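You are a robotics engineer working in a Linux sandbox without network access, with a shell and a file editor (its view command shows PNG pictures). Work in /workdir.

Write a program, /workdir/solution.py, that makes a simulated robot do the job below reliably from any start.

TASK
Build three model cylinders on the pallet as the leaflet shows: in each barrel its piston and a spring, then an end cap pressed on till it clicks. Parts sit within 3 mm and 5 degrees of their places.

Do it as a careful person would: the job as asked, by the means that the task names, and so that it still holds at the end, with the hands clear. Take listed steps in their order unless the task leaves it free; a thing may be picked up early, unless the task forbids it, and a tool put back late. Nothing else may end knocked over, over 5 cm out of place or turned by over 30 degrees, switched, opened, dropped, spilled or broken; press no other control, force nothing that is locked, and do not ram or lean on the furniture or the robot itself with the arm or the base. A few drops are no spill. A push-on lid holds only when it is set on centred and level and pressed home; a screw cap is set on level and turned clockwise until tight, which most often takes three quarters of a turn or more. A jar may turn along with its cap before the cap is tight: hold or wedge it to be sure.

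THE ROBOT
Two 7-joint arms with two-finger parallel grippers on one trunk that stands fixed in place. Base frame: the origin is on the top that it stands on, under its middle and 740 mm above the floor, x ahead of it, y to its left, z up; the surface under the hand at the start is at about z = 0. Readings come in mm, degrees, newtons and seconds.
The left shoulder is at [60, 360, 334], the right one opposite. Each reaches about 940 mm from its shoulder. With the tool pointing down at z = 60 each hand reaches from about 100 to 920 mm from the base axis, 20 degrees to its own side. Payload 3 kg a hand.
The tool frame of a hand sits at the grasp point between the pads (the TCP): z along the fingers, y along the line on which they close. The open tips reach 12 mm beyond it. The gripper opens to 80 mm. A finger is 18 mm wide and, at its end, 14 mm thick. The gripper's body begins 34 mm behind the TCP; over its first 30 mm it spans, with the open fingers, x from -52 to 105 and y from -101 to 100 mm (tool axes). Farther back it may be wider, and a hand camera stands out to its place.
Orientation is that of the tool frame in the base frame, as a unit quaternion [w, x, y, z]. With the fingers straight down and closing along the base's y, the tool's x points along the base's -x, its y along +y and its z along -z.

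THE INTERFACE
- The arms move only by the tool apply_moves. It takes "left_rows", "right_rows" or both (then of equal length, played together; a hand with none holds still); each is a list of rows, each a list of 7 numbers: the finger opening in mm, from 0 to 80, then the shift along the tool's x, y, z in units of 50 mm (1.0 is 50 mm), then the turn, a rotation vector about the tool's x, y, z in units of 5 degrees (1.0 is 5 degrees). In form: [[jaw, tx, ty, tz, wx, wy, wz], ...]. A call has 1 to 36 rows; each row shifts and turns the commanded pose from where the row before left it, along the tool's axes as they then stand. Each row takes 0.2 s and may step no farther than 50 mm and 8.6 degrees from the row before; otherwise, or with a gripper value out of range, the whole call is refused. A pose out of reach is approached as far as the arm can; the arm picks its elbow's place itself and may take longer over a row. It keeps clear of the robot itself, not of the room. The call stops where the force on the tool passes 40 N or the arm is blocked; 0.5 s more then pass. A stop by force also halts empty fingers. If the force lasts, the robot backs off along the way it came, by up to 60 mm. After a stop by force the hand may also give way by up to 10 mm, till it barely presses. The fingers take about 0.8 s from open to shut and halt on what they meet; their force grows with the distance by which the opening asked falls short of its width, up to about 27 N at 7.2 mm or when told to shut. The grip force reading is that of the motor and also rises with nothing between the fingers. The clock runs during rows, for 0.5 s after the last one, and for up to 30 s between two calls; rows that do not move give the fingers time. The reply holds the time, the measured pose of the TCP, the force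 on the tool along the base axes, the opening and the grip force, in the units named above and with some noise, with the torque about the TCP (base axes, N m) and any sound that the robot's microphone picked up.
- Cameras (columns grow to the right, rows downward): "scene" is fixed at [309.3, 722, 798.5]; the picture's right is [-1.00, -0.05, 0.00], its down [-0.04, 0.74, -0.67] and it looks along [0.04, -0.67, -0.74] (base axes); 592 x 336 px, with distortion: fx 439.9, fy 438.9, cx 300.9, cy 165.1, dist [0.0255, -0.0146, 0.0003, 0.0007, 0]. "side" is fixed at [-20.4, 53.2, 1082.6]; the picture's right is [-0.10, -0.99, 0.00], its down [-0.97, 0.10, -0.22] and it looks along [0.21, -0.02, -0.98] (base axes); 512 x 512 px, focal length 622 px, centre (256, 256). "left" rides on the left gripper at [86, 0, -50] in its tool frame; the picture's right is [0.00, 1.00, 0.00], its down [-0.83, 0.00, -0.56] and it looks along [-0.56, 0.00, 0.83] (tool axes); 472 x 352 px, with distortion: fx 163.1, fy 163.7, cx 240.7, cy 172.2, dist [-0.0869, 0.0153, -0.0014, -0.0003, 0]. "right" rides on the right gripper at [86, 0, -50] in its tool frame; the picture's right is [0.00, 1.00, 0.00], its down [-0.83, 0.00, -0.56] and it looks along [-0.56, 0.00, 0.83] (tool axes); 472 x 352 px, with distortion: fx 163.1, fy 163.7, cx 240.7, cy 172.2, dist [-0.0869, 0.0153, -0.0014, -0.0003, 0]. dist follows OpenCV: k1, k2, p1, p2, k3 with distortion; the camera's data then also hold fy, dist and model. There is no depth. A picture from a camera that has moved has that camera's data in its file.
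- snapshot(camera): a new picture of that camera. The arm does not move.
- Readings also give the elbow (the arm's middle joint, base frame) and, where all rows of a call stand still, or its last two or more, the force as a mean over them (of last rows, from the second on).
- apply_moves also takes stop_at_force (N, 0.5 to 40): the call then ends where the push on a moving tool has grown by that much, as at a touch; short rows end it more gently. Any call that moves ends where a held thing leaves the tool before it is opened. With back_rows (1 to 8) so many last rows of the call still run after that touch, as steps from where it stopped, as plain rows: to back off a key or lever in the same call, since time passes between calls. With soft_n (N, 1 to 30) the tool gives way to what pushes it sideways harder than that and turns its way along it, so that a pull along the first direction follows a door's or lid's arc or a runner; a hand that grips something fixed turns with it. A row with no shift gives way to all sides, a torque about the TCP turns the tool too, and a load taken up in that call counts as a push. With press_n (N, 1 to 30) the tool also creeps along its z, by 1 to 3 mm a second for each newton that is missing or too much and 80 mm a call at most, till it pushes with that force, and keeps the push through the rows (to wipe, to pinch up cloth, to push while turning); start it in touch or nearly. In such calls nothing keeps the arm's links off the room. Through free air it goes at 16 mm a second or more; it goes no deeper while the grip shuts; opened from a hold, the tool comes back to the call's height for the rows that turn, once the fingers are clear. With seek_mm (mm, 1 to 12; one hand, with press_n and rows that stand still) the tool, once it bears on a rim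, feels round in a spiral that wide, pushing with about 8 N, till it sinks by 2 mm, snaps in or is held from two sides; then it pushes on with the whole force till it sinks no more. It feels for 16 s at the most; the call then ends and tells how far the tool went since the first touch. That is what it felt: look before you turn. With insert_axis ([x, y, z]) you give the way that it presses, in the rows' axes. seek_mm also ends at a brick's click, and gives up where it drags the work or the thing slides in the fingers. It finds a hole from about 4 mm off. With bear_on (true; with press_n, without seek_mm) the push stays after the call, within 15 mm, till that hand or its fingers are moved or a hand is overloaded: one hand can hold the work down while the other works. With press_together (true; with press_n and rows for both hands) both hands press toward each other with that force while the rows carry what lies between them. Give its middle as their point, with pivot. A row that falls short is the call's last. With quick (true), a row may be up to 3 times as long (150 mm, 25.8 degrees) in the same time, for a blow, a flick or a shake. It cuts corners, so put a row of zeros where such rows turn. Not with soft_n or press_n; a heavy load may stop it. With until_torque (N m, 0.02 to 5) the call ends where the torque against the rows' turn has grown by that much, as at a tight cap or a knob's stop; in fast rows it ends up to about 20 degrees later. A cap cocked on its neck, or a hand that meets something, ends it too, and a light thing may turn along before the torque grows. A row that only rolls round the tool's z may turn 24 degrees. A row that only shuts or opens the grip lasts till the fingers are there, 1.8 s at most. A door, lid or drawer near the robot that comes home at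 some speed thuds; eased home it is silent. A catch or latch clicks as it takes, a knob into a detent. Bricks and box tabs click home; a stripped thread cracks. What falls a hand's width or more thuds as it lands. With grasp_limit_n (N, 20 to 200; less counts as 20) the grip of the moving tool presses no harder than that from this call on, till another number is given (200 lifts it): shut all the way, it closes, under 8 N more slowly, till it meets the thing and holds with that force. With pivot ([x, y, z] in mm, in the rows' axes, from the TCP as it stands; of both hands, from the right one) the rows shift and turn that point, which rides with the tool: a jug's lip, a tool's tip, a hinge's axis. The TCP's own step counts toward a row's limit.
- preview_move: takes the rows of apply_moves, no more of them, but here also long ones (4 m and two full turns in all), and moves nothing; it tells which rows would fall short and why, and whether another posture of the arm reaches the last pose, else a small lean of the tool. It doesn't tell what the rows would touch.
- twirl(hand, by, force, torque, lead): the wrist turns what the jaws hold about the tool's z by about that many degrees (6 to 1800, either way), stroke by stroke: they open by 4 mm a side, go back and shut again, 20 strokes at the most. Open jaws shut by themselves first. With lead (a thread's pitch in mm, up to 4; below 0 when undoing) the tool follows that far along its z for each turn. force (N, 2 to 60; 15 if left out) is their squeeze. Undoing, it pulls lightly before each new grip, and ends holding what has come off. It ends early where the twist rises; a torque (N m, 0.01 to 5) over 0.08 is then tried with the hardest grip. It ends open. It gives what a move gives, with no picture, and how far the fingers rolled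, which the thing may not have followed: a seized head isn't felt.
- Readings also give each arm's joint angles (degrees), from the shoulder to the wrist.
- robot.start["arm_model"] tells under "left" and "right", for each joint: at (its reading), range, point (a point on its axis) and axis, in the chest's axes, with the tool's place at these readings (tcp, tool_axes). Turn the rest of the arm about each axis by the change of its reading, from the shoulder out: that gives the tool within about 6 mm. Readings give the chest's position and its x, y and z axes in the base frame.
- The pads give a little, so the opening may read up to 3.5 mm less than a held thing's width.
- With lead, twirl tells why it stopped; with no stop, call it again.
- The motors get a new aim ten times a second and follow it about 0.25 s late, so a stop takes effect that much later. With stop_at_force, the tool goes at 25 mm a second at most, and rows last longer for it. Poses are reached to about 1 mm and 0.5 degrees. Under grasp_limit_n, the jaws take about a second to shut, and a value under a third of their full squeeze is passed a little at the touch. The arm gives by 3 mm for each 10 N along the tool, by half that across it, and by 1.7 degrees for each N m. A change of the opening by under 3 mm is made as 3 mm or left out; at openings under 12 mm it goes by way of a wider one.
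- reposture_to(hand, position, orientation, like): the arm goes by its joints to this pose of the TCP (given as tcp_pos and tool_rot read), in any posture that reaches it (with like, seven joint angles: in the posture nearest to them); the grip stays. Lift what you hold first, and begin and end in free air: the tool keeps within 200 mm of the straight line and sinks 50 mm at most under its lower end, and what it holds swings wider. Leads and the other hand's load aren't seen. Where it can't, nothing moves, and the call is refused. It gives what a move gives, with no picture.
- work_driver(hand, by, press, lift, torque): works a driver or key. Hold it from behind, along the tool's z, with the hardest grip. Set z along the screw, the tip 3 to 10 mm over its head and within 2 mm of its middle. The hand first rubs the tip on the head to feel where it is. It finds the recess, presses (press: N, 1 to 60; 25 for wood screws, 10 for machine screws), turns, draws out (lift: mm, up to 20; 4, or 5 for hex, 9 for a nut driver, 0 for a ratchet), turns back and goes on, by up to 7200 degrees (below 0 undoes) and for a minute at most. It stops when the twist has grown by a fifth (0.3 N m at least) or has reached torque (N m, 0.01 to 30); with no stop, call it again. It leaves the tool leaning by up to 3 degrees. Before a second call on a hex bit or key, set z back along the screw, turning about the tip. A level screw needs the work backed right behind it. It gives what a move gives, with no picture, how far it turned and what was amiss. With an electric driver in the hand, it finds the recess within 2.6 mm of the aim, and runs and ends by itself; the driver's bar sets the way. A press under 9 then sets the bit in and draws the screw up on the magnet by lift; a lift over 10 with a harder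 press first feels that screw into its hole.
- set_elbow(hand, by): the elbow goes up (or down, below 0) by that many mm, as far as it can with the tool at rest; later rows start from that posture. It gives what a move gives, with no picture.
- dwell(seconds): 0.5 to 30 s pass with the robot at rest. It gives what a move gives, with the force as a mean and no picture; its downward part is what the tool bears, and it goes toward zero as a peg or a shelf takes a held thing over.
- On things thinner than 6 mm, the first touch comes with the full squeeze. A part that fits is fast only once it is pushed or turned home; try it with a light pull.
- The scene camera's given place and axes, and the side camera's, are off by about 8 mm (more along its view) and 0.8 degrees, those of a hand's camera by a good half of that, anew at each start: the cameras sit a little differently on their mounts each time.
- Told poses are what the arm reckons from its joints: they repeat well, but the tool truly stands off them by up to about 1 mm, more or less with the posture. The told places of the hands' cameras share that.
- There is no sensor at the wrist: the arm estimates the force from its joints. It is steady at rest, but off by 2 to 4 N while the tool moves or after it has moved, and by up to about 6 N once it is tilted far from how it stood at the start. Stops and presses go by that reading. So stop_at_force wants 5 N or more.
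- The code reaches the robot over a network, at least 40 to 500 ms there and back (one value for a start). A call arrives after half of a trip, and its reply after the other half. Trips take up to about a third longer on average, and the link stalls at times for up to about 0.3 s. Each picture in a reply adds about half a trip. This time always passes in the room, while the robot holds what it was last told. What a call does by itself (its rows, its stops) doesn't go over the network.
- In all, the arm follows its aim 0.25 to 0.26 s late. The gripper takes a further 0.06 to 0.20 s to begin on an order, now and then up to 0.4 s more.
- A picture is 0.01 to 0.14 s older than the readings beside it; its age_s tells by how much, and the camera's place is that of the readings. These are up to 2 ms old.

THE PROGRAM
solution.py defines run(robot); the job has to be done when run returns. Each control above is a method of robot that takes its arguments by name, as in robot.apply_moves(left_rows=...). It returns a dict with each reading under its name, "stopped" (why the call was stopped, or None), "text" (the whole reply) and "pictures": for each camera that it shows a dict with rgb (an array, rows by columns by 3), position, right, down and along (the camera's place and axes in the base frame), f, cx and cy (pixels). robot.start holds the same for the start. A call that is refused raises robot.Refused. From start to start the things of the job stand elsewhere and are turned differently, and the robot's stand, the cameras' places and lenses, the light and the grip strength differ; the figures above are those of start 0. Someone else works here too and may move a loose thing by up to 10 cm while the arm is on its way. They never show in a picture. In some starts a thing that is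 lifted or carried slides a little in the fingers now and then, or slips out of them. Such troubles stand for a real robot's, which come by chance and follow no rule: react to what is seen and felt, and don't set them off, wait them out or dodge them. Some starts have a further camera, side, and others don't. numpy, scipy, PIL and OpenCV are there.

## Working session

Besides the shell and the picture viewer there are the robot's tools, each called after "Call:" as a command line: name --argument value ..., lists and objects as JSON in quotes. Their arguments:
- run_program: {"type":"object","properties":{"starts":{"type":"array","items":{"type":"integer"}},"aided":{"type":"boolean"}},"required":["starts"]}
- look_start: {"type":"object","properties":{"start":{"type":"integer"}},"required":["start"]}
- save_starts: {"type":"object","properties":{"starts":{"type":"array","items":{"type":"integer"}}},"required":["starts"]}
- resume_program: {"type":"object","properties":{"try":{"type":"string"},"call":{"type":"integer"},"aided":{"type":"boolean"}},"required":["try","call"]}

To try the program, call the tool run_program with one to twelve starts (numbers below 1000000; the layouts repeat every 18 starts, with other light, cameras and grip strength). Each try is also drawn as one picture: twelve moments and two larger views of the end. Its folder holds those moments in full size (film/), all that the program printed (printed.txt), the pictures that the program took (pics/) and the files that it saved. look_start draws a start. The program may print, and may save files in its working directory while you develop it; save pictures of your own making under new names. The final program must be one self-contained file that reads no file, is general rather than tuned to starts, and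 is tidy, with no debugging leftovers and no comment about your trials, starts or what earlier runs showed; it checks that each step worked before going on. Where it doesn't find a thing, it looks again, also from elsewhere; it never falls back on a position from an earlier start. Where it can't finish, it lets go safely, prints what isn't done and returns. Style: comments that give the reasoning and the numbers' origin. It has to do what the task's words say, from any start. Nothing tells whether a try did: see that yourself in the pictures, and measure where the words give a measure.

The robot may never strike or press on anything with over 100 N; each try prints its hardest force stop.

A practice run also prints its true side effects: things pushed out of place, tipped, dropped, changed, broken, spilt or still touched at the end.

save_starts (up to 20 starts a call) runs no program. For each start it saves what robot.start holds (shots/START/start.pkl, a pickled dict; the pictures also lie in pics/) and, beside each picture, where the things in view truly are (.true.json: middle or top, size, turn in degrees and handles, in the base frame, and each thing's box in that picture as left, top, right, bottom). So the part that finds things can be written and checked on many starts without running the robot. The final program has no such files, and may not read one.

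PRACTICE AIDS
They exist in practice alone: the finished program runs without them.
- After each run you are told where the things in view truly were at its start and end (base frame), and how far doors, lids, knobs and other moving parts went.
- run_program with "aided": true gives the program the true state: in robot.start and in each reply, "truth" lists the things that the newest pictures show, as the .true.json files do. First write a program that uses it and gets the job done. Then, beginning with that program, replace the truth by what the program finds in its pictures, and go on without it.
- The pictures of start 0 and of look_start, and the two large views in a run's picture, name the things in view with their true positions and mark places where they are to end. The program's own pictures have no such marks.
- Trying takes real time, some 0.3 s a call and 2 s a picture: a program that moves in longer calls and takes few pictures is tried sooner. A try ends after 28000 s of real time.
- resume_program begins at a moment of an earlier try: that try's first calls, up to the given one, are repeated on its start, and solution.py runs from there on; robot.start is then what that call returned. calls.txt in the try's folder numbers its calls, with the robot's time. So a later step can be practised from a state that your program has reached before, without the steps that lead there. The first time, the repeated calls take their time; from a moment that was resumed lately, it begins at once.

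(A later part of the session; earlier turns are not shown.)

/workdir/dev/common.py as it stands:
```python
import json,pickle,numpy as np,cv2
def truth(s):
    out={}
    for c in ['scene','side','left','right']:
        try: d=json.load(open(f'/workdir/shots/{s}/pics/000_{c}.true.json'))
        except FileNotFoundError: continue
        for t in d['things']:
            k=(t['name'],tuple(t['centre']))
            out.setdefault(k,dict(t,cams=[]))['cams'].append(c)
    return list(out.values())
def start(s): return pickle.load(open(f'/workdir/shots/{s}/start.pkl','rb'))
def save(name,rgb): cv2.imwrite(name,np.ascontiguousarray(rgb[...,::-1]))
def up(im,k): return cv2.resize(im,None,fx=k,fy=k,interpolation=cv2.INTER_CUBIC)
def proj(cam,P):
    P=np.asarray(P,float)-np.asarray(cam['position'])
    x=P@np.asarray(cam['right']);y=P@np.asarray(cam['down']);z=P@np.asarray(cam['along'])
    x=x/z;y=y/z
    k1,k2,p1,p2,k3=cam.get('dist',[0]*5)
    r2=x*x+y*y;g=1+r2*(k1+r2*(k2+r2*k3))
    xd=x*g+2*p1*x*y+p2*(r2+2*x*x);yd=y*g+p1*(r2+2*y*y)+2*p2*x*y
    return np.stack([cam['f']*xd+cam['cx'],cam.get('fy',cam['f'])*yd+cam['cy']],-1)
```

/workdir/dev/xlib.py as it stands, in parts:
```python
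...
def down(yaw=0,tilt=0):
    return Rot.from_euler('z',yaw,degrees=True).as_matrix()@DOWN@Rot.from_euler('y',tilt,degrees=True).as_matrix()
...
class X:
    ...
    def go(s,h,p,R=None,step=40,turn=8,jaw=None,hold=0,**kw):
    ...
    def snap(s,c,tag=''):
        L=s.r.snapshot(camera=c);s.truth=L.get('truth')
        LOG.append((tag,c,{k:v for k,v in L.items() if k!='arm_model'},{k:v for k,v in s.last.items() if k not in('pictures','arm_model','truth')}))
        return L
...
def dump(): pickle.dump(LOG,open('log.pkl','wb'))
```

View /workdir/view/a.png

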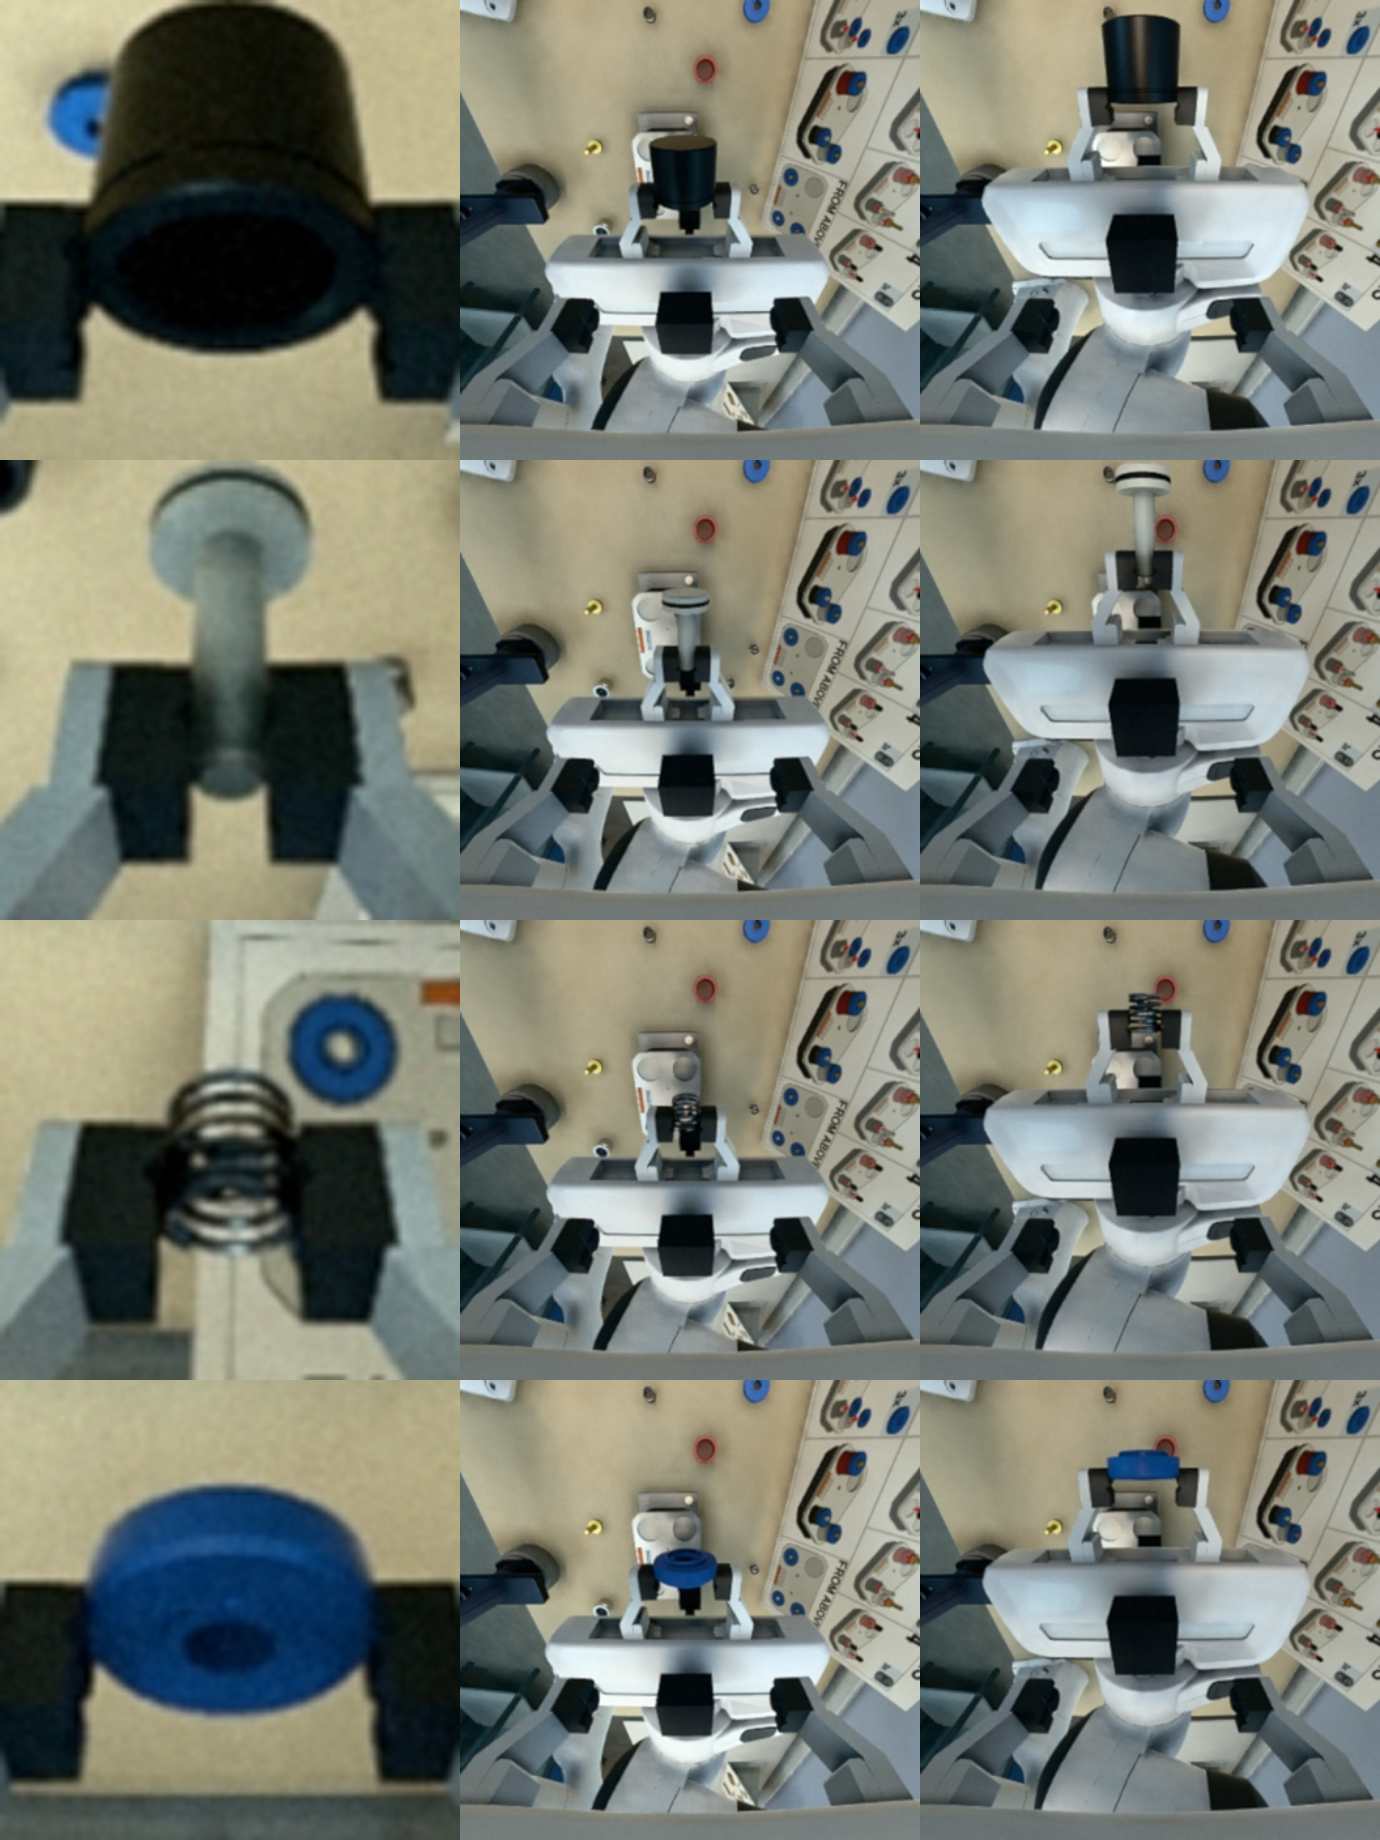

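```bash
cd /workdir; cat dev/xlib.py > solution.py; cat >> solution.py <<'E'
CAM=np.array([86.,0,-50])
def run(robot):
    x=X(robot)
    for h,sg in(('left',1),('right',-1)):
        p=x.cmd[h][0].copy();p[2]=max(p[2],340);x.go(h,p)
    x.go('left',[380,430,340],down());x.go('right',[380,-400,340],down())
    for h,sg in(('left',1),('right',-1)):
        ys=[420,230,40] if sg>0 else [-360,-170,20]
        for i,y in enumerate(ys):
            for cx in ([400,230] if i%2==0 else [230,400]):
                R=down(-sg*25 if (i==1 and cx==230) else 0,15)
                if i==0 and cx==230: cx=270
                x.go(h,np.array([cx,y,290])-R@CAM+[0,0,0],R);x.snap(h,'survey')
        P=[t for t in x.truth if 'pallet' in t['name']];print(P)
        c=np.array(P[0]['centre']);c[2]=53.5
        for yaw,tilt,d,off in[(0,0,150,(-60,0)),(0,30,170,(-10,0)),(-60,0,130,(-50,0)),(60,0,130,(-50,0)),(-35,25,160,(-20,40)),(35,-10,130,(-60,-30)),(0,0,110,(-40,0))]:
            yaw=yaw-sg*30
            R=down(yaw,tilt);o=Rot.from_euler('z',yaw,degrees=True).apply([off[0],off[1],d])
            x.go(h,c+o-R@CAM,R,hold=1);x.snap(h,'calib')
        x.go(h,[330,c[1]+sg*60,220],down(-sg*20))
        x.go(h,[380,sg*430,340],down())
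    dump()
E
```

```text
(no output)
```

Call:
run_program --starts '[0,1,2,7,13,16]' --aided true

```text
start 0: the program ran to its end; ended at 93 s after 60 calls; force stops 0; side effects: none; picture: runs/005_start0/film.png
truly, at the start (base frame, mm): red cylinder barrel middle [352.0, 194.0, 16.0], turned -28.0 degrees; brass rod piston middle [152.0, 79.0, 22.0], turned -88.0 degrees; return spring middle [456.0, -8.0, 9.0], turned -105.0 degrees; black cylinder barrel middle [287.0, -225.0, 16.0], turned 101.0 degrees; nylon rod piston middle [233.0, -152.0, 22.0], turned 80.0 degrees; return spring middle [273.0, 263.0, 9.0], turned 6.0 degrees; silver cylinder barrel middle [130.0, -97.0, 16.0], turned 4.0 degrees; brass rod piston middle [147.0, -180.0, 22.0], turned 136.0 degrees; return spring middle [415.0, -90.0, 9.0], turned -43.0 degrees; cylinder end cap middle [423.0, 274.0, 6.0], turned -162.0 degrees; cylinder end cap middle [352.0, 331.0, 6.0], turned 85.0 degrees; cylinder end cap middle [411.0, -269.0, 6.0], turned -165.0 degrees; leaflet middle [593.0, 108.0, 133.0], turned -93.0 degrees
truly, at the end (base frame, mm): red cylinder barrel middle [352.0, 194.0, 16.0], turned -28.0 degrees; brass rod piston middle [152.0, 79.0, 22.0], turned -88.0 degrees; return spring middle [456.0, -8.0, 9.0], turned -105.0 degrees; black cylinder barrel middle [287.0, -225.0, 16.0], turned 101.0 degrees; nylon rod piston middle [233.0, -152.0, 22.0], turned 80.0 degrees; return spring middle [273.0, 263.0, 9.0], turned 6.0 degrees; silver cylinder barrel middle [130.0, -97.0, 16.0], turned 4.0 degrees; brass rod piston middle [147.0, -180.0, 22.0], turned 136.0 degrees; return spring middle [415.0, -90.0, 9.0], turned -43.0 degrees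; cylinder end cap middle [423.0, 274.0, 6.0], turned -162.0 degrees; cylinder end cap middle [352.0, 331.0, 6.0], turned 85.0 degrees; cylinder end cap middle [411.0, -269.0, 6.0], turned -165.0 degrees
 [290.   -6.  133.5] err [0.2 0.2 0.3] [-0.08 -0.24 -0.08] F [1.8, -0.1, 0.2] w 79.9 0.1 t 29.8  
go l [321.2  48.  133.5] err [ 0.62 -0.1   0.  ] [ 0.03 -0.11  0.02] F [-1.6, -0.6, 0.2] w 79.9 0.0 t 34.4  
go l [341.8  13.5 131.8] err [-0.01 -0.34 -0.24] [-0.03  0.12 -0.3 ] F [1.2, 3.5, -0.2] w 79.9 0.1 t 38.4  
go l [325.9   3.  149.2] err [ 0.14 -0.42 -0.39] [-0.1   0.23 -0.06] F [0.2, -0.4, 0.0] w 79.9 0.0 t 41.8  
go l [329.8   7.  113.5] err [ 0.46  0.3  -0.4 ] [-0.14 -0.08 -0.13] F [-1.4, 0.9, -0.4] w 79.9 0.1 t 44.4  
go l [330.  90. 220.] err [ 0.4  0.4 -0.1] [-0.04 -0.23 -0.15] F [0.0, 0.7, -1.4] w 79.9 0.0 t 46.4  
go l [380. 430. 340.] err [ 0.3  0.3 -0.4] [-0.11  0.   -0.34] F [-0.7, 0.0, -1.9] w 79.9 0.0 t 49.2  
go r [ 470.1 -360.   219.4] err [ 0.27  0.4  -0.05] [-0.14 -0.05 -0.21] F [0.0, -0.9, 0.2] w 79.9 0.1 t 51.6  
go r [ 340.1 -360.   219.4] err [-0.23 -0.3  -0.55] [-0.16 -0.18 -0.33] F [-0.2, -1.2, -0.2] w 79.9 0.1 t 53.7  
go r [ 293.6 -140.4  219.4] err [ 0.04  0.56 -0.35] [-0.07 -0.07  0.06] F [0.3, 0.1, -0.2] w 79.9 0.1 t 56.2  
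go r [ 470.1 -170.   219.4] err [ 0.27 -0.4  -0.15] [-0.01  0.06 -0.11] F [-0.6, -0.6, -0.8] w 79.9 0.1 t 58.8  
go r [470.1  20.  219.4] err [ 1.07 -0.9   0.25] [ 0.1   0.06 -0.13] F [-0.7, 0.3, 0.3] w 79.9 0.1 t 61.8  
go r [300.1  20.  219.4] err [ 0.87  0.6  -0.45] [-0.01  0.06 -0.11] F [1.0, -0.7, -0.4] w 79.9 0.0 t 64.8  
[{'name': 'build pallet', 'centre': [290.0, 30.0, 30.0], 'size': [162.0, 110.0, 47.0], 'yaw': -90.0, 'tilt': 0, 'foot_top_z': [6.0, 53.0]}]
go r [312.5  43.  153.5] err [ 0.68  0.3  -0.2 ] [-0.22 -0.06  0.02] F [-0.6, -0.4, 0.9] w 79.9 0.0 t 67.2  
go r [324.2  49.7 137.2] err [ 1.01  0.46 -0.3 ] [0.13 0.04 0.08] F [-0.3, -0.3, 0.3] w 79.9 0.1 t 69.5  
go r [321.2  12.  133.5] err [ 1.32  0.7  -0.6 ] [ 0.03  0.11 -0.02] F [0.4, 0.3, 1.3] w 79.9 0.0 t 72.8  
go r [290.   66.  133.5] err [ 0.3  0.7 -0.5] [-0.08  0.08  0.  ] F [0.3, -0.6, 0.1] w 79.9 0.1 t 77.3  
go r [330.2  66.6 131.8] err [ 1.44 -0.24 -0.44] [-0.39  0.11  0.04] F [0.0, -0.7, 0.0] w 79.9 0.0 t 81.5  
go r [331.3  47.6 149.2] err [ 0.71  0.53 -0.79] [-0.17  0.09 -0.01] F [0.4, -1.0, -0.7] w 79.9 0.1 t 84.9  
go r [329.8  53.  113.5] err [ 0.56  0.1  -0.4 ] [-0.25  0.05  0.13] F [0.1, -0.8, 0.7] w 79.9 0.0 t 87.5  
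go r [330. -30. 220.] err [ 0.3  0.1 -0.7] [-0.11 -0.02  0.15] F [-0.7, -0.9, 0.3] w 79.9 0.0 t 89.8  
go r [ 380. -430.  340.] err [ 0.8  1.4 -0.4] [0.46 0.23 0.  ] F [0.0, -0.3, -0.2] w 79.9 0.0 t 93.0

start 1: the program ran to its end; ended at 77 s after 60 calls; force stops 0; side effects: none; picture: runs/005_start1/film.png
truly, at the start (base frame, mm): red cylinder barrel middle [267.0, 322.0, 16.0], turned 79.0 degrees; brass rod piston middle [140.0, 212.0, 22.0], turned 147.0 degrees; return spring middle [373.0, 343.0, 9.0], turned -103.0 degrees; black cylinder barrel middle [90.0, -179.0, 16.0], turned -128.0 degrees; nylon rod piston middle [163.0, -48.0, 22.0], turned -31.0 degrees; return spring middle [276.0, 505.0, 9.0], turned -55.0 degrees; silver cylinder barrel middle [148.0, -111.0, 16.0], turned 3.0 degrees; brass rod piston middle [342.0, -117.0, 22.0], turned 173.0 degrees; return spring middle [172.0, -269.0, 9.0], turned -148.0 degrees; cylinder end cap middle [377.0, 153.0, 6.0], turned 65.0 degrees; cylinder end cap middle [295.0, 438.0, 6.0], turned -4.0 degrees; cylinder end cap middle [104.0, -48.0, 6.0], turned 171.0 degrees; leaflet middle [560.0, 45.0, 133.0], turned -92.0 degrees
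truly, at the end (base frame, mm): red cylinder barrel middle [267.0, 322.0, 16.0], turned 79.0 degrees; brass rod piston middle [140.0, 212.0, 22.0], turned 147.0 degrees; return spring middle [373.0, 343.0, 9.0], turned -103.0 degrees; black cylinder barrel middle [90.0, -179.0, 16.0], turned -128.0 degrees; nylon rod piston middle [163.0, -48.0, 22.0], turned -31.0 degrees; return spring middle [276.0, 505.0, 9.0], turned -55.0 degrees; silver cylinder barrel middle [148.0, -111.0, 16.0], turned 3.0 degrees; brass rod piston middle [342.0, -117.0, 22.0], turned 173.0 degrees; return spring middle [172.0, -269.0, 9.0], turned -148.0 degrees; cylinder end cap middle [377.0, 153.0, 6.0], turned 65.0 degrees; cylinder end cap middle [295.0, 438.0, 6.0], turned -4.0 degrees; cylinder end cap middle [104.0, -48.0, 6.0], turned 171.0 degrees
.  133.5] err [ 0.2 -0.4 -0.2] [ 0.24  0.08 -0.16] F [0.1, 0.3, -0.4] w 80.0 0.1 t 25.1  
go l [271.2  98.  133.5] err [ 0.82 -0.2  -0.5 ] [ 0.14 -0.08  0.02] F [0.2, -1.6, -0.7] w 80.0 0.1 t 29.0  
go l [291.8  63.5 131.8] err [ 0.39 -1.04 -0.94] [ 0.15  0.11 -0.06] F [-0.9, -0.7, 0.6] w 80.0 0.2 t 32.5  
go l [275.9  53.  149.2] err [ 0.24 -0.22 -0.39] [ 0.03  0.01 -0.05] F [0.1, -0.9, 0.3] w 80.0 0.1 t 35.5  
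go l [279.8  57.  113.5] err [ 0.06 -0.2  -0.2 ] [ 0.2   0.3  -0.13] F [-0.6, 0.2, 0.8] w 80.0 0.0 t 37.5  
go l [330. 140. 220.] err [-0.6 -0.2 -0.4] [-0.19  0.27  0.08] F [-1.1, -0.7, -0.5] w 80.0 0.1 t 39.0  
go l [380. 430. 340.] err [-0.1 -0.3 -0.4] [-0.11 -0.23 -0.11] F [0.4, 0.3, -0.9] w 80.0 0.0 t 41.4  
go r [ 470.1 -360.   219.4] err [-0.03  0.1  -0.85] [-0.14  0.06 -0.21] F [-0.2, -0.9, -0.1] w 80.0 0.0 t 42.8  
go r [ 340.1 -360.   219.4] err [-1.03 -0.2  -1.25] [-0.14 -0.3  -0.21] F [-0.4, -0.7, 0.6] w 80.0 0.0 t 44.3  
go r [ 293.6 -140.4  219.4] err [-1.36 -0.34 -0.85] [-0.26 -0.23  0.09] F [-0.5, -1.8, -0.1] w 80.0 0.1 t 46.3  
go r [ 470.1 -170.   219.4] err [-1.13 -0.1   0.05] [ 0.14 -0.07  0.21] F [0.0, -1.0, -0.1] w 80.0 0.1 t 48.8  
go r [470.1  20.  219.4] err [-0.13 -0.3   0.05] [ 0.03 -0.05  0.23] F [-1.1, 0.0, 0.4] w 80.0 0.1 t 51.3  
go r [300.1  20.  219.4] err [-0.73 -0.8  -0.45] [ 0.01 -0.18  0.11] F [-1.0, -1.1, -0.1] w 80.0 0.2 t 53.1  
[{'name': 'build pallet', 'centre': [240.0, 80.0, 30.0], 'size': [162.0, 110.0, 47.0], 'yaw': -90.0, 'tilt': 0, 'foot_top_z': [6.0, 53.0]}]
go r [262.5  93.  153.5] err [-0.12  0.   -0.6 ] [-0.11 -0.03  0.02] F [0.1, -0.9, 0.6] w 80.0 0.2 t 55.0  
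go r [274.2  99.7 137.2] err [-0.49 -0.54 -0.2 ] [0.13 0.04 0.08] F [-1.3, -2.7, 1.0] w 80.0 0.0 t 56.8  
go r [271.2  62.  133.5] err [-0.18 -0.8  -0.6 ] [ 0.17  0.19 -0.02] F [0.2, -2.0, 0.1] w 80.0 0.0 t 59.5  
go r [240.  116.  133.5] err [ 0.1 -0.7 -1.3] [-0.16  0.   -0.08] F [0.7, -0.4, -0.6] w 80.0 0.1 t 63.5  
go r [280.2 116.6 131.8] err [ 0.04 -0.44 -0.94] [-0.28 -0.    0.01] F [-0.7, -1.0, 0.0] w 80.0 0.0 t 67.0  
go r [281.3  97.6 149.2] err [-0.59 -0.07 -0.39] [-0.08 -0.24 -0.19] F [-0.4, -1.3, -1.0] w 80.0 0.0 t 70.1  
go r [279.8 103.  113.5] err [ 0.06 -0.6  -1.  ] [-0.25  0.05 -0.09] F [-0.2, -1.0, -0.3] w 80.0 0.1 t 72.1  
go r [330.  20. 220.] err [-0.5 -0.5 -0.9] [0.09 0.13 0.04] F [0.6, -1.1, 0.6] w 80.0 0.1 t 73.6  
go r [ 380. -430.  340.] err [-0.1  0.5 -0.4] [ 0.    0.   -0.11] F [-0.3, -0.4, 0.8] w 80.0 0.1 t 76.6

start 2: the program ran to its end; ended at 97 s after 60 calls; force stops 0; side effects: none; picture: runs/005_start2/film.png
truly, at the start (base frame, mm): red cylinder barrel middle [423.0, 101.0, 16.0], turned 68.0 degrees; brass rod piston middle [365.0, 263.0, 22.0], turned 39.0 degrees; return spring middle [286.0, 177.0, 9.0], turned 81.0 degrees; black cylinder barrel middle [321.0, -223.0, 16.0], turned -10.0 degrees; nylon rod piston middle [143.0, -246.0, 22.0], turned -101.0 degrees; return spring middle [234.0, 295.0, 9.0], turned -6.0 degrees; silver cylinder barrel middle [254.0, -251.0, 16.0], turned 66.0 degrees; brass rod piston middle [381.0, -122.0, 22.0], turned -153.0 degrees; return spring middle [468.0, -186.0, 9.0], turned -54.0 degrees; cylinder end cap middle [140.0, 196.0, 6.0], turned 149.0 degrees; cylinder end cap middle [174.0, 377.0, 6.0], turned 77.0 degrees; cylinder end cap middle [271.0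, -126.0, 6.0], turned -140.0 degrees; leaflet middle [602.0, 85.0, 133.0], turned -102.0 degrees
truly, at the end (base frame, mm): red cylinder barrel middle [423.0, 101.0, 16.0], turned 68.0 degrees; brass rod piston middle [365.0, 263.0, 22.0], turned 39.0 degrees; return spring middle [286.0, 177.0, 9.0], turned 81.0 degrees; black cylinder barrel middle [321.0, -223.0, 16.0], turned -10.0 degrees; nylon rod piston middle [143.0, -246.0, 22.0], turned -101.0 degrees; return spring middle [234.0, 295.0, 9.0], turned -6.0 degrees; silver cylinder barrel middle [254.0, -251.0, 16.0], turned 66.0 degrees; brass rod piston middle [381.0, -122.0, 22.0], turned -153.0 degrees; return spring middle [468.0, -186.0, 9.0], turned -54.0 degrees; cylinder end cap middle [140.0, 196.0, 6.0], turned 149.0 degrees; cylinder end cap middle [174.0, 377.0, 6.0], turned 77.0 degrees; cylinder end cap middle [271.0, -126.0, 6.0], turned -140.0 degrees
 t 28.9  
go l [290.   -6.  133.5] err [ 0.9 -0.2  0.5] [-0.08 -0.08 -0.  ] F [1.7, -0.5, 1.2] w 80.0 0.2 t 32.2  
go l [321.2  48.  133.5] err [ 0.62 -0.3  -0.5 ] [0.19 0.17 0.02] F [0.1, -1.2, -1.4] w 80.0 0.1 t 36.7  
go l [341.8  13.5 131.8] err [ 1.09 -0.44  0.16] [ 0.13  0.28 -0.09] F [1.9, -0.3, 1.3] w 80.0 0.1 t 40.8  
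go l [325.9   3.  149.2] err [ 0.64 -0.42 -0.89] [0.02 0.01 0.07] F [0.4, -0.4, -0.5] w 80.0 0.0 t 44.4  
go l [329.8   7.  113.5] err [ 0.76 -0.4  -0.7 ] [-0.27  0.31  0.09] F [2.1, -0.3, -0.2] w 80.0 0.1 t 46.9  
go l [330.  90. 220.] err [ 0.5 -0.3 -0.8] [-0.04 -0.23  0.19] F [2.9, -0.2, -0.6] w 80.0 0.0 t 49.0  
go l [380. 430. 340.] err [-0.2 -0.1 -0.8] [-0.11  0.   -0.11] F [0.4, 2.2, 1.0] w 80.0 0.0 t 51.8  
go r [ 470.1 -360.   219.4] err [-0.43  0.2   0.95] [ 0.23 -0.07 -0.03] F [-1.9, -0.7, -1.0] w 80.0 0.0 t 54.2  
go r [ 340.1 -360.   219.4] err [ 0.57 -0.1   0.05] [ 0.23 -0.07 -0.03] F [0.2, -3.0, -0.5] w 80.0 0.0 t 57.1  
go r [ 293.6 -140.4  219.4] err [0.24 0.56 0.35] [-0.17 -0.2  -0.04] F [0.8, -2.4, -2.5] w 80.0 0.1 t 59.6  
go r [ 470.1 -170.   219.4] err [-0.23  0.8   1.15] [-0.1   0.06  0.13] F [0.7, -0.9, -0.9] w 80.0 0.1 t 62.7  
go r [470.1  20.  219.4] err [ 0.47 -0.9   0.45] [-0.1   0.06  0.13] F [0.5, -0.5, -0.4] w 80.0 0.1 t 65.8  
go r [300.1  20.  219.4] err [ 0.77  0.7  -0.05] [-0.1   0.06  0.13] F [0.3, -3.2, -0.5] w 80.0 0.0 t 69.0  
[{'name': 'build pallet', 'centre': [290.0, 30.0, 30.0], 'size': [162.0, 110.0, 47.0], 'yaw': -90.0, 'tilt': 0, 'foot_top_z': [6.0, 53.0]}]
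go r [312.5  43.  153.5] err [0.78 0.4  0.5 ] [-0.11 -0.03  0.02] F [-0.3, -0.4, -0.3] w 80.0 0.1 t 71.5  
go r [324.2  49.7 137.2] err [-0.09  0.16  0.6 ] [ 0.22 -0.17  0.2 ] F [0.1, -0.7, 0.6] w 80.0 0.1 t 73.8  
go r [321.2  12.  133.5] err [0.12 0.6  1.1 ] [ 0.    0.   -0.02] F [0.8, -1.1, -1.1] w 80.0 0.1 t 77.2  
go r [290.   66.  133.5] err [0.3 0.4 0.3] [-0.   -0.16  0.16] F [2.2, -1.2, -1.6] w 80.0 0.1 t 81.7  
go r [330.2  66.6 131.8] err [ 0.34 -0.14  0.06] [-0.16 -0.26  0.1 ] F [0.4, 1.0, -0.7] w 80.0 0.0 t 85.9  
go r [331.3  47.6 149.2] err [0.61 0.73 0.41] [-0.3  -0.12 -0.03] F [-0.2, 0.4, -2.4] w 80.0 0.1 t 89.4  
go r [329.8  53.  113.5] err [ 0.46  0.6  -0.3 ] [-0.28  0.16 -0.09] F [-0.4, -0.9, 1.1] w 80.0 0.1 t 92.0  
go r [330. -30. 220.] err [ 0.3  0.5 -0.2] [0.11 0.02 0.04] F [0.0, 0.8, -0.7] w 80.0 0.0 t 94.1  
go r [ 380. -430.  340.] err [0.4 1.  0.6] [-0.11  0.23  0.23] F [0.1, 1.3, -1.1] w 80.0 0.1 t 97.1

start 7: the program ran to its end; ended at 87 s after 60 calls; force stops 0; side effects: none; picture: runs/005_start7/film.png
truly, at the start (base frame, mm): red cylinder barrel middle [409.0, 240.0, 16.0], turned 136.0 degrees; brass rod piston middle [262.0, 223.0, 22.0], turned -61.0 degrees; return spring middle [326.0, 181.0, 9.0], turned 93.0 degrees; black cylinder barrel middle [249.0, -335.0, 16.0], turned 57.0 degrees; nylon rod piston middle [254.0, -264.0, 22.0], turned 115.0 degrees; return spring middle [330.0, 319.0, 9.0], turned 10.0 degrees; silver cylinder barrel middle [186.0, -45.0, 16.0], turned 91.0 degrees; brass rod piston middle [196.0, -112.0, 22.0], turned -116.0 degrees; return spring middle [288.0, -167.0, 9.0], turned -169.0 degrees; cylinder end cap middle [216.0, 297.0, 6.0], turned 137.0 degrees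; cylinder end cap middle [211.0, 371.0, 6.0], turned -70.0 degrees; cylinder end cap middle [399.0, -290.0, 6.0], turned -29.0 degrees; leaflet middle [606.0, -29.0, 133.0], turned -75.0 degrees
truly, at the end (base frame, mm): red cylinder barrel middle [409.0, 240.0, 16.0], turned 136.0 degrees; brass rod piston middle [262.0, 223.0, 22.0], turned -61.0 degrees; return spring middle [326.0, 181.0, 9.0], turned 93.0 degrees; black cylinder barrel middle [249.0, -335.0, 16.0], turned 57.0 degrees; nylon rod piston middle [254.0, -264.0, 22.0], turned 115.0 degrees; return spring middle [330.0, 319.0, 9.0], turned 10.0 degrees; silver cylinder barrel middle [186.0, -45.0, 16.0], turned 91.0 degrees; brass rod piston middle [196.0, -112.0, 22.0], turned -116.0 degrees; return spring middle [288.0, -167.0, 9.0], turned -169.0 degrees; cylinder end cap middle [216.0, 297.0, 6.0], turned 137.0 degrees; cylinder end cap middle [211.0, 371.0, 6.0], turned -70.0 degrees; cylinder end cap middle [399.0, -290.0, 6.0], turned -29.0 degrees
 79.9 0.0 t 26.4  
go l [290.   -6.  133.5] err [ 0.5 -0.3  0.2] [ 0.    0.   -0.32] F [0.5, 0.7, 0.3] w 79.9 0.1 t 29.5  
go l [321.2  48.  133.5] err [0.32 0.4  0.1 ] [ 0.25 -0.05  0.13] F [-0.3, 0.3, 1.8] w 79.9 0.0 t 33.8  
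go l [341.8  13.5 131.8] err [ 0.09 -0.24 -0.14] [ 0.06  0.17 -0.04] F [-0.5, -0.6, 2.6] w 79.9 0.0 t 37.6  
go l [325.9   3.  149.2] err [-0.16  0.08  0.21] [-0.1   0.    0.06] F [0.8, 0.3, 1.2] w 79.9 0.1 t 40.8  
go l [329.8   7.  113.5] err [ 0.46 -0.1  -0.6 ] [0.06 0.22 0.09] F [1.0, 0.6, 2.1] w 79.9 0.0 t 43.0  
go l [330.  90. 220.] err [ 0.3  0.1 -0.7] [0.04 0.23 0.08] F [1.4, -1.0, 1.6] w 79.9 0.0 t 44.9  
go l [380. 430. 340.] err [-0.1  0.3 -0.8] [-0.23  0.    0.  ] F [0.3, -1.9, 1.8] w 79.9 0.1 t 47.6  
go r [ 470.1 -360.   219.4] err [ 0.17  0.7  -0.35] [ 0.08 -0.07 -0.24] F [-0.2, 0.2, 1.1] w 79.9 0.2 t 49.2  
go r [ 340.1 -360.   219.4] err [ 0.77 -0.4   0.25] [ 0.08 -0.64 -0.24] F [1.1, 1.2, -0.3] w 79.9 0.0 t 51.0  
go r [ 293.6 -140.4  219.4] err [-0.56  0.06 -0.05] [-0.35 -0.24  0.33] F [0.7, -1.4, 0.4] w 79.9 0.1 t 53.3  
go r [ 470.1 -170.   219.4] err [ 0.77  0.   -0.15] [-0.36  0.17 -0.07] F [-0.8, 0.2, -0.4] w 79.9 0.0 t 55.3  
go r [470.1  20.  219.4] err [ 0.87 -0.9  -0.15] [ 0.   -0.18  0.  ] F [0.0, 0.3, 0.4] w 79.9 0.0 t 58.1  
go r [300.1  20.  219.4] err [ 0.17  0.1  -0.65] [ 0.   -0.18  0.  ] F [0.0, 0.8, 0.5] w 79.9 0.1 t 60.8  
[{'name': 'build pallet', 'centre': [290.0, 30.0, 30.0], 'size': [162.0, 110.0, 47.0], 'yaw': -90.0, 'tilt': 0, 'foot_top_z': [6.0, 53.0]}]
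go r [312.5  43.  153.5] err [ 0.38 -0.2  -0.1 ] [0.11 0.03 0.02] F [0.2, -0.5, -1.1] w 79.9 0.1 t 63.0  
go r [324.2  49.7 137.2] err [ 0.11  0.46 -0.3 ] [0.13 0.04 0.08] F [-0.9, -1.1, 1.3] w 79.9 0.0 t 65.0  
go r [321.2  12.  133.5] err [ 0.12 -0.2  -0.5 ] [ 0.19 -0.17 -0.02] F [0.4, 0.6, 0.7] w 79.9 0.0 t 68.0  
go r [290.   66.  133.5] err [ 0.8  0.  -0.6] [-0.16  0.16  0.16] F [0.1, -0.1, 0.6] w 79.9 0.1 t 72.3  
go r [330.2  66.6 131.8] err [ 0.84 -0.14 -0.44] [-0.03  0.1   0.08] F [-1.5, 0.8, 0.0] w 79.9 0.1 t 76.1  
go r [331.3  47.6 149.2] err [ 0.31  0.03 -0.19] [-0.31 -0.14  0.22] F [1.0, 2.0, -0.6] w 79.9 0.0 t 79.3  
go r [329.8  53.  113.5] err [ 0.76  0.2  -0.4 ] [-0.44 -0.12 -0.09] F [-0.3, 0.1, 1.0] w 79.9 0.1 t 81.5  
go r [330. -30. 220.] err [ 0.   0.5 -0.5] [-0.25  0.07  0.15] F [-0.7, 0.1, 0.2] w 79.9 0.1 t 83.5  
go r [ 380. -430.  340.] err [0.5 1.5 0.7] [ 0.11 -0.34  0.23] F [0.1, 0.8, -0.1] w 79.9 0.1 t 86.4

start 13: the program ran to its end; ended at 75 s after 60 calls; force stops 0; side effects: none; picture: runs/005_start13/film.png
truly, at the start (base frame, mm): red cylinder barrel middle [402.0, 47.0, 16.0], turned 48.0 degrees; brass rod piston middle [391.0, 147.0, 22.0], turned 27.0 degrees; return spring middle [237.0, 192.0, 9.0], turned -104.0 degrees; black cylinder barrel middle [378.0, -259.0, 16.0], turned -171.0 degrees; nylon rod piston middle [425.0, -76.0, 22.0], turned 22.0 degrees; return spring middle [119.0, 215.0, 9.0], turned -148.0 degrees; silver cylinder barrel middle [352.0, -450.0, 16.0], turned -42.0 degrees; brass rod piston middle [119.0, -36.0, 22.0], turned 50.0 degrees; return spring middle [189.0, -100.0, 9.0], turned 42.0 degrees; cylinder end cap middle [345.0, 226.0, 6.0], turned 79.0 degrees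; cylinder end cap middle [323.0, 316.0, 6.0], turned -161.0 degrees; cylinder end cap middle [197.0, -374.0, 6.0], turned -4.0 degrees; leaflet middle [576.0, -82.0, 133.0], turned -88.0 degrees
truly, at the end (base frame, mm): red cylinder barrel middle [402.0, 47.0, 16.0], turned 48.0 degrees; brass rod piston middle [391.0, 147.0, 22.0], turned 27.0 degrees; return spring middle [237.0, 192.0, 9.0], turned -104.0 degrees; black cylinder barrel middle [378.0, -259.0, 16.0], turned -171.0 degrees; nylon rod piston middle [425.0, -76.0, 22.0], turned 22.0 degrees; return spring middle [119.0, 215.0, 9.0], turned -148.0 degrees; silver cylinder barrel middle [352.0, -450.0, 16.0], turned -42.0 degrees; brass rod piston middle [119.0, -36.0, 22.0], turned 50.0 degrees; return spring middle [189.0, -100.0, 9.0], turned 42.0 degrees; cylinder end cap middle [345.0, 226.0, 6.0], turned 79.0 degrees; cylinder end cap middle [323.0, 316.0, 6.0], turned -161.0 degrees; cylinder end cap middle [197.0, -374.0, 6.0], turned -4.0 degrees

go l [290.  -56.  133.5] err [0.1 0.  0. ] [ 0.24  0.08 -0.  ] F [0.8, 1.2, 1.5] w 80.2 0.0 t 24.7  
go l [321.2  -2.  133.5] err [ 0.62 -0.1  -0.6 ] [-0.03  0.11  0.13] F [1.1, 0.6, -0.1] w 80.2 0.1 t 28.5  
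go l [341.8 -36.5 131.8] err [ 0.79 -0.34 -0.44] [ 0.04 -0.22 -0.22] F [0.7, 1.0, -0.9] w 80.2 0.1 t 31.9  
go l [325.9 -47.  149.2] err [ 0.44 -0.22 -0.69] [ 0.14  0.13 -0.04] F [1.1, 2.2, -0.7] w 80.2 0.1 t 34.8  
go l [329.8 -43.  113.5] err [ 0.26 -0.1  -0.2 ] [0.14 0.08 0.2 ] F [1.5, 1.8, 0.5] w 80.2 0.1 t 36.6  
go l [330.  40. 220.] err [ 0.5 -0.3 -0.7] [-0.02 -0.11 -0.15] F [1.2, 0.1, -0.3] w 80.2 0.0 t 38.1  
go l [380. 430. 340.] err [-0.2 -0.2 -0.7] [-0.23  0.   -0.11] F [1.3, 1.0, 0.5] w 80.2 0.1 t 40.8  
go r [ 470.1 -360.   219.4] err [-0.33  0.5  -0.55] [-0.13 -0.07 -0.1 ] F [0.3, -0.9, -0.3] w 80.2 0.0 t 42.3  
go r [ 340.1 -360.   219.4] err [ 0.17 -0.5  -0.55] [-0.24 -0.41 -0.08] F [1.2, -1.0, 0.0] w 80.2 0.0 t 43.8  
go r [ 293.6 -140.4  219.4] err [ 0.14  0.56 -0.35] [-0.09  0.05  0.05] F [0.0, -2.0, 0.7] w 80.2 0.0 t 45.6  
go r [ 470.1 -170.   219.4] err [-0.33  0.    0.05] [-0.01 -0.07 -0.11] F [0.8, -1.7, -0.3] w 80.2 0.1 t 48.0  
go r [470.1  20.  219.4] err [ 0.37 -0.7  -0.15] [ 0.1  -0.07 -0.13] F [1.3, -1.0, -0.6] w 80.2 0.0 t 50.4  
go r [300.1  20.  219.4] err [ 0.97  0.2  -0.45] [-0.01 -0.07 -0.11] F [0.6, -0.9, 0.4] w 80.2 0.1 t 52.8  
[{'name': 'build pallet', 'centre': [290.0, -20.0, 30.0], 'size': [162.0, 110.0, 47.0], 'yaw': -90.0, 'tilt': 0, 'foot_top_z': [6.0, 53.0]}]
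go r [312.5  -7.  153.5] err [ 1.48  0.   -0.1 ] [0.08 0.14 0.02] F [-1.3, -1.1, 0.3] w 80.2 0.0 t 54.7  
go r [ 3.242e+02 -3.000e-01  1.372e+02] err [ 1.11  0.06 -0.1 ] [-0.   -0.11 -0.1 ] F [0.7, 0.3, 0.1] w 80.2 0.0 t 56.3  
go r [321.2 -38.  133.5] err [1.42 0.3  0.  ] [ 0.    0.   -0.02] F [-0.4, -1.6, 1.1] w 80.2 0.1 t 59.0  
go r [290.   16.  133.5] err [ 1.1  0.2 -0.1] [-0.08  0.08  0.08] F [-0.6, 0.2, -0.2] w 80.2 0.1 t 62.8  
go r [330.2  16.6 131.8] err [1.44 0.36 0.06] [-0.2  -0.01 -0.12] F [0.3, -0.4, 0.9] w 80.2 0.0 t 66.2  
go r [331.3  -2.4 149.2] err [1.11 0.03 0.11] [-0.4  -0.18 -0.1 ] F [0.8, 0.1, 0.8] w 80.2 0.0 t 69.1  
go r [329.8   3.  113.5] err [ 1.56 -0.2  -0.1 ] [-0.11 -0.03 -0.09] F [-1.1, -2.5, 0.1] w 80.2 0.0 t 71.0  
go r [330. -80. 220.] err [ 0.9  0.3 -0.3] [-0.09 -0.13 -0.08] F [0.1, -1.5, 0.7] w 80.2 0.1 t 72.5  
go r [ 380. -430.  340.] err [0.  1.  0.6] [-0.11  0.23  0.34] F [0.6, -0.4, -0.6] w 80.2 0.1 t 75.1

start 16: the program ran to its end; ended at 97 s after 60 calls; force stops 0; side effects: none; picture: runs/005_start16/film.png
truly, at the start (base frame, mm): red cylinder barrel middle [348.0, 151.0, 16.0], turned 147.0 degrees; brass rod piston middle [181.0, 36.0, 22.0], turned -141.0 degrees; return spring middle [419.0, 210.0, 9.0], turned -53.0 degrees; black cylinder barrel middle [398.0, -153.0, 16.0], turned -47.0 degrees; nylon rod piston middle [415.0, -82.0, 22.0], turned 13.0 degrees; return spring middle [359.0, 211.0, 9.0], turned -36.0 degrees; silver cylinder barrel middle [275.0, -331.0, 16.0], turned -52.0 degrees; brass rod piston middle [200.0, -139.0, 22.0], turned -98.0 degrees; return spring middle [384.0, -381.0, 9.0], turned -44.0 degrees; cylinder end cap middle [151.0, 215.0, 6.0], turned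 11.0 degrees; cylinder end cap middle [300.0, 329.0, 6.0], turned -70.0 degrees; cylinder end cap middle [329.0, -231.0, 6.0], turned 96.0 degrees; leaflet middle [553.0, -150.0, 133.0], turned -91.0 degrees; build pallet middle [290.0, -20.0, 30.0], turned -90.0 degrees
truly, at the end (base frame, mm): red cylinder barrel middle [348.0, 151.0, 16.0], turned 147.0 degrees; brass rod piston middle [181.0, 36.0, 22.0], turned -141.0 degrees; return spring middle [419.0, 210.0, 9.0], turned -53.0 degrees; black cylinder barrel middle [398.0, -153.0, 16.0], turned -47.0 degrees; nylon rod piston middle [415.0, -82.0, 22.0], turned 13.0 degrees; return spring middle [359.0, 211.0, 9.0], turned -36.0 degrees; silver cylinder barrel middle [275.0, -331.0, 16.0], turned -52.0 degrees; brass rod piston middle [200.0, -139.0, 22.0], turned -98.0 degrees; return spring middle [384.0, -381.0, 9.0], turned -44.0 degrees; cylinder end cap middle [151.0, 215.0, 6.0], turned 11.0 degrees; cylinder end cap middle [300.0, 329.0, 6.0], turned -70.0 degrees; cylinder end cap middle [329.0, -231.0, 6.0], turned 96.0 degrees; leaflet middle [553.0, -150.0, 133.0], turned -91.0 degrees
90.  -56.  133.5] err [ 0.   0.4 -0.1] [ 0.08 -0.08  0.08] F [0.4, -0.1, -1.0] w 79.9 0.0 t 31.7  
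go l [321.2  -2.  133.5] err [0.42 0.4  0.1 ] [-0.03  0.11  0.02] F [0.3, -1.8, -0.6] w 79.9 0.1 t 36.3  
go l [341.8 -36.5 131.8] err [ 0.29 -0.04 -0.34] [-0.08 -0.01 -0.16] F [0.3, -0.2, -0.8] w 79.9 0.0 t 40.6  
go l [325.9 -47.  149.2] err [ 0.94  0.28 -0.19] [-0.22  0.35 -0.07] F [-0.1, -0.4, 0.6] w 79.9 0.0 t 44.4  
go l [329.8 -43.  113.5] err [-0.04  0.2  -0.1 ] [-0.16  0.28  0.09] F [0.8, -1.1, -0.7] w 79.9 0.0 t 47.1  
go l [330.  40. 220.] err [ 0.2  0.6 -0.8] [-0.11  0.02 -0.04] F [-0.1, -0.6, 0.8] w 79.9 0.1 t 49.5  
go l [380. 430. 340.] err [ 0.4  0.5 -0.9] [-0.23  0.    0.23] F [-0.3, -0.7, -2.3] w 79.9 0.1 t 52.6  
go r [ 470.1 -360.   219.4] err [ 0.17  0.7  -0.85] [-0.01 -0.07 -0.11] F [-0.1, 0.6, 0.6] w 79.9 0.1 t 54.4  
go r [ 340.1 -360.   219.4] err [-0.13  0.    0.35] [-0.14 -0.3  -0.21] F [1.7, 1.9, -0.4] w 79.9 0.0 t 56.7  
go r [ 293.6 -140.4  219.4] err [-0.26 -0.04  0.55] [-0.36 -0.25  0.21] F [1.1, 1.1, 0.8] w 79.9 0.0 t 59.4  
go r [ 470.1 -170.   219.4] err [ 0.67 -0.1   0.05] [-0.26  0.17 -0.2 ] F [0.2, 0.0, 0.7] w 79.9 0.1 t 62.0  
go r [470.1  20.  219.4] err [-0.03  0.8   0.15] [-0.14  0.06 -0.21] F [0.7, -2.3, -1.1] w 79.9 0.1 t 64.6  
go r [300.1  20.  219.4] err [ 0.37 -0.1  -0.45] [-0.01 -0.3  -0.11] F [0.6, 0.3, 1.2] w 79.9 0.1 t 67.1  
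[{'name': 'build pallet', 'centre': [290.0, -20.0, 30.0], 'size': [162.0, 110.0, 47.0], 'yaw': -90.0, 'tilt': 0, 'foot_top_z': [6.0, 53.0]}]
go r [312.5  -7.  153.5] err [0.68 0.1  0.  ] [-0.22 -0.06  0.13] F [-0.1, 0.1, 2.1] w 79.9 0.1 t 69.8  
go r [ 3.242e+02 -3.000e-01  1.372e+02] err [ 0.61  0.26 -0.3 ] [-0.14 -0.04 -0.08] F [2.1, 0.1, 0.3] w 79.9 0.0 t 72.3  
go r [321.2 -38.  133.5] err [ 0.62 -0.3   0.5 ] [-0.14 -0.08 -0.02] F [0.0, 2.0, 0.9] w 79.9 0.1 t 75.9  
go r [290.   16.  133.5] err [ 0.7  0.4 -0.5] [-0.32 -0.32  0.16] F [1.0, 0.1, 1.0] w 79.9 0.1 t 80.5  
go r [330.2  16.6 131.8] err [ 0.34  0.06 -0.04] [-0.31 -0.14 -0.1 ] F [0.8, 0.3, 0.7] w 79.9 0.0 t 84.8  
go r [331.3  -2.4 149.2] err [ 0.61  0.13 -0.29] [-0.25 -0.23  0.06] F [0.6, 2.8, 1.1] w 79.9 0.0 t 88.5  
go r [329.8   3.  113.5] err [ 0.06  0.5  -0.6 ] [-0.19 -0.17  0.02] F [1.5, 0.5, 1.3] w 79.9 0.1 t 91.2  
go r [330. -80. 220.] err [-0.1 -0.1 -0.3] [ 0.06 -0.34  0.04] F [0.9, 1.8, -0.3] w 79.9 0.1 t 93.4  
go r [ 380. -430.  340.] err [0.1 0.3 0.8] [ 0.11 -0.34  0.23] F [0.9, 1.0, 0.0] w 79.9 0.0 t 96.4
```

```bash
cd /workdir/dev; python3 -c "
from common import *
rows=[]
for s in [0,1,2,7,13,16]:
    L=pickle.load(open(f'../runs/005_start{s}/log.pkl','rb'))
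    ims=[l[2]['pictures'][l[1]]['rgb'] for l in L]
    rows.append(np.hstack([ims[i][:240] for i in (2,6,9,25)]))
save('../view/a.png',np.vstack(rows))
"
```

```text
(no output)
```

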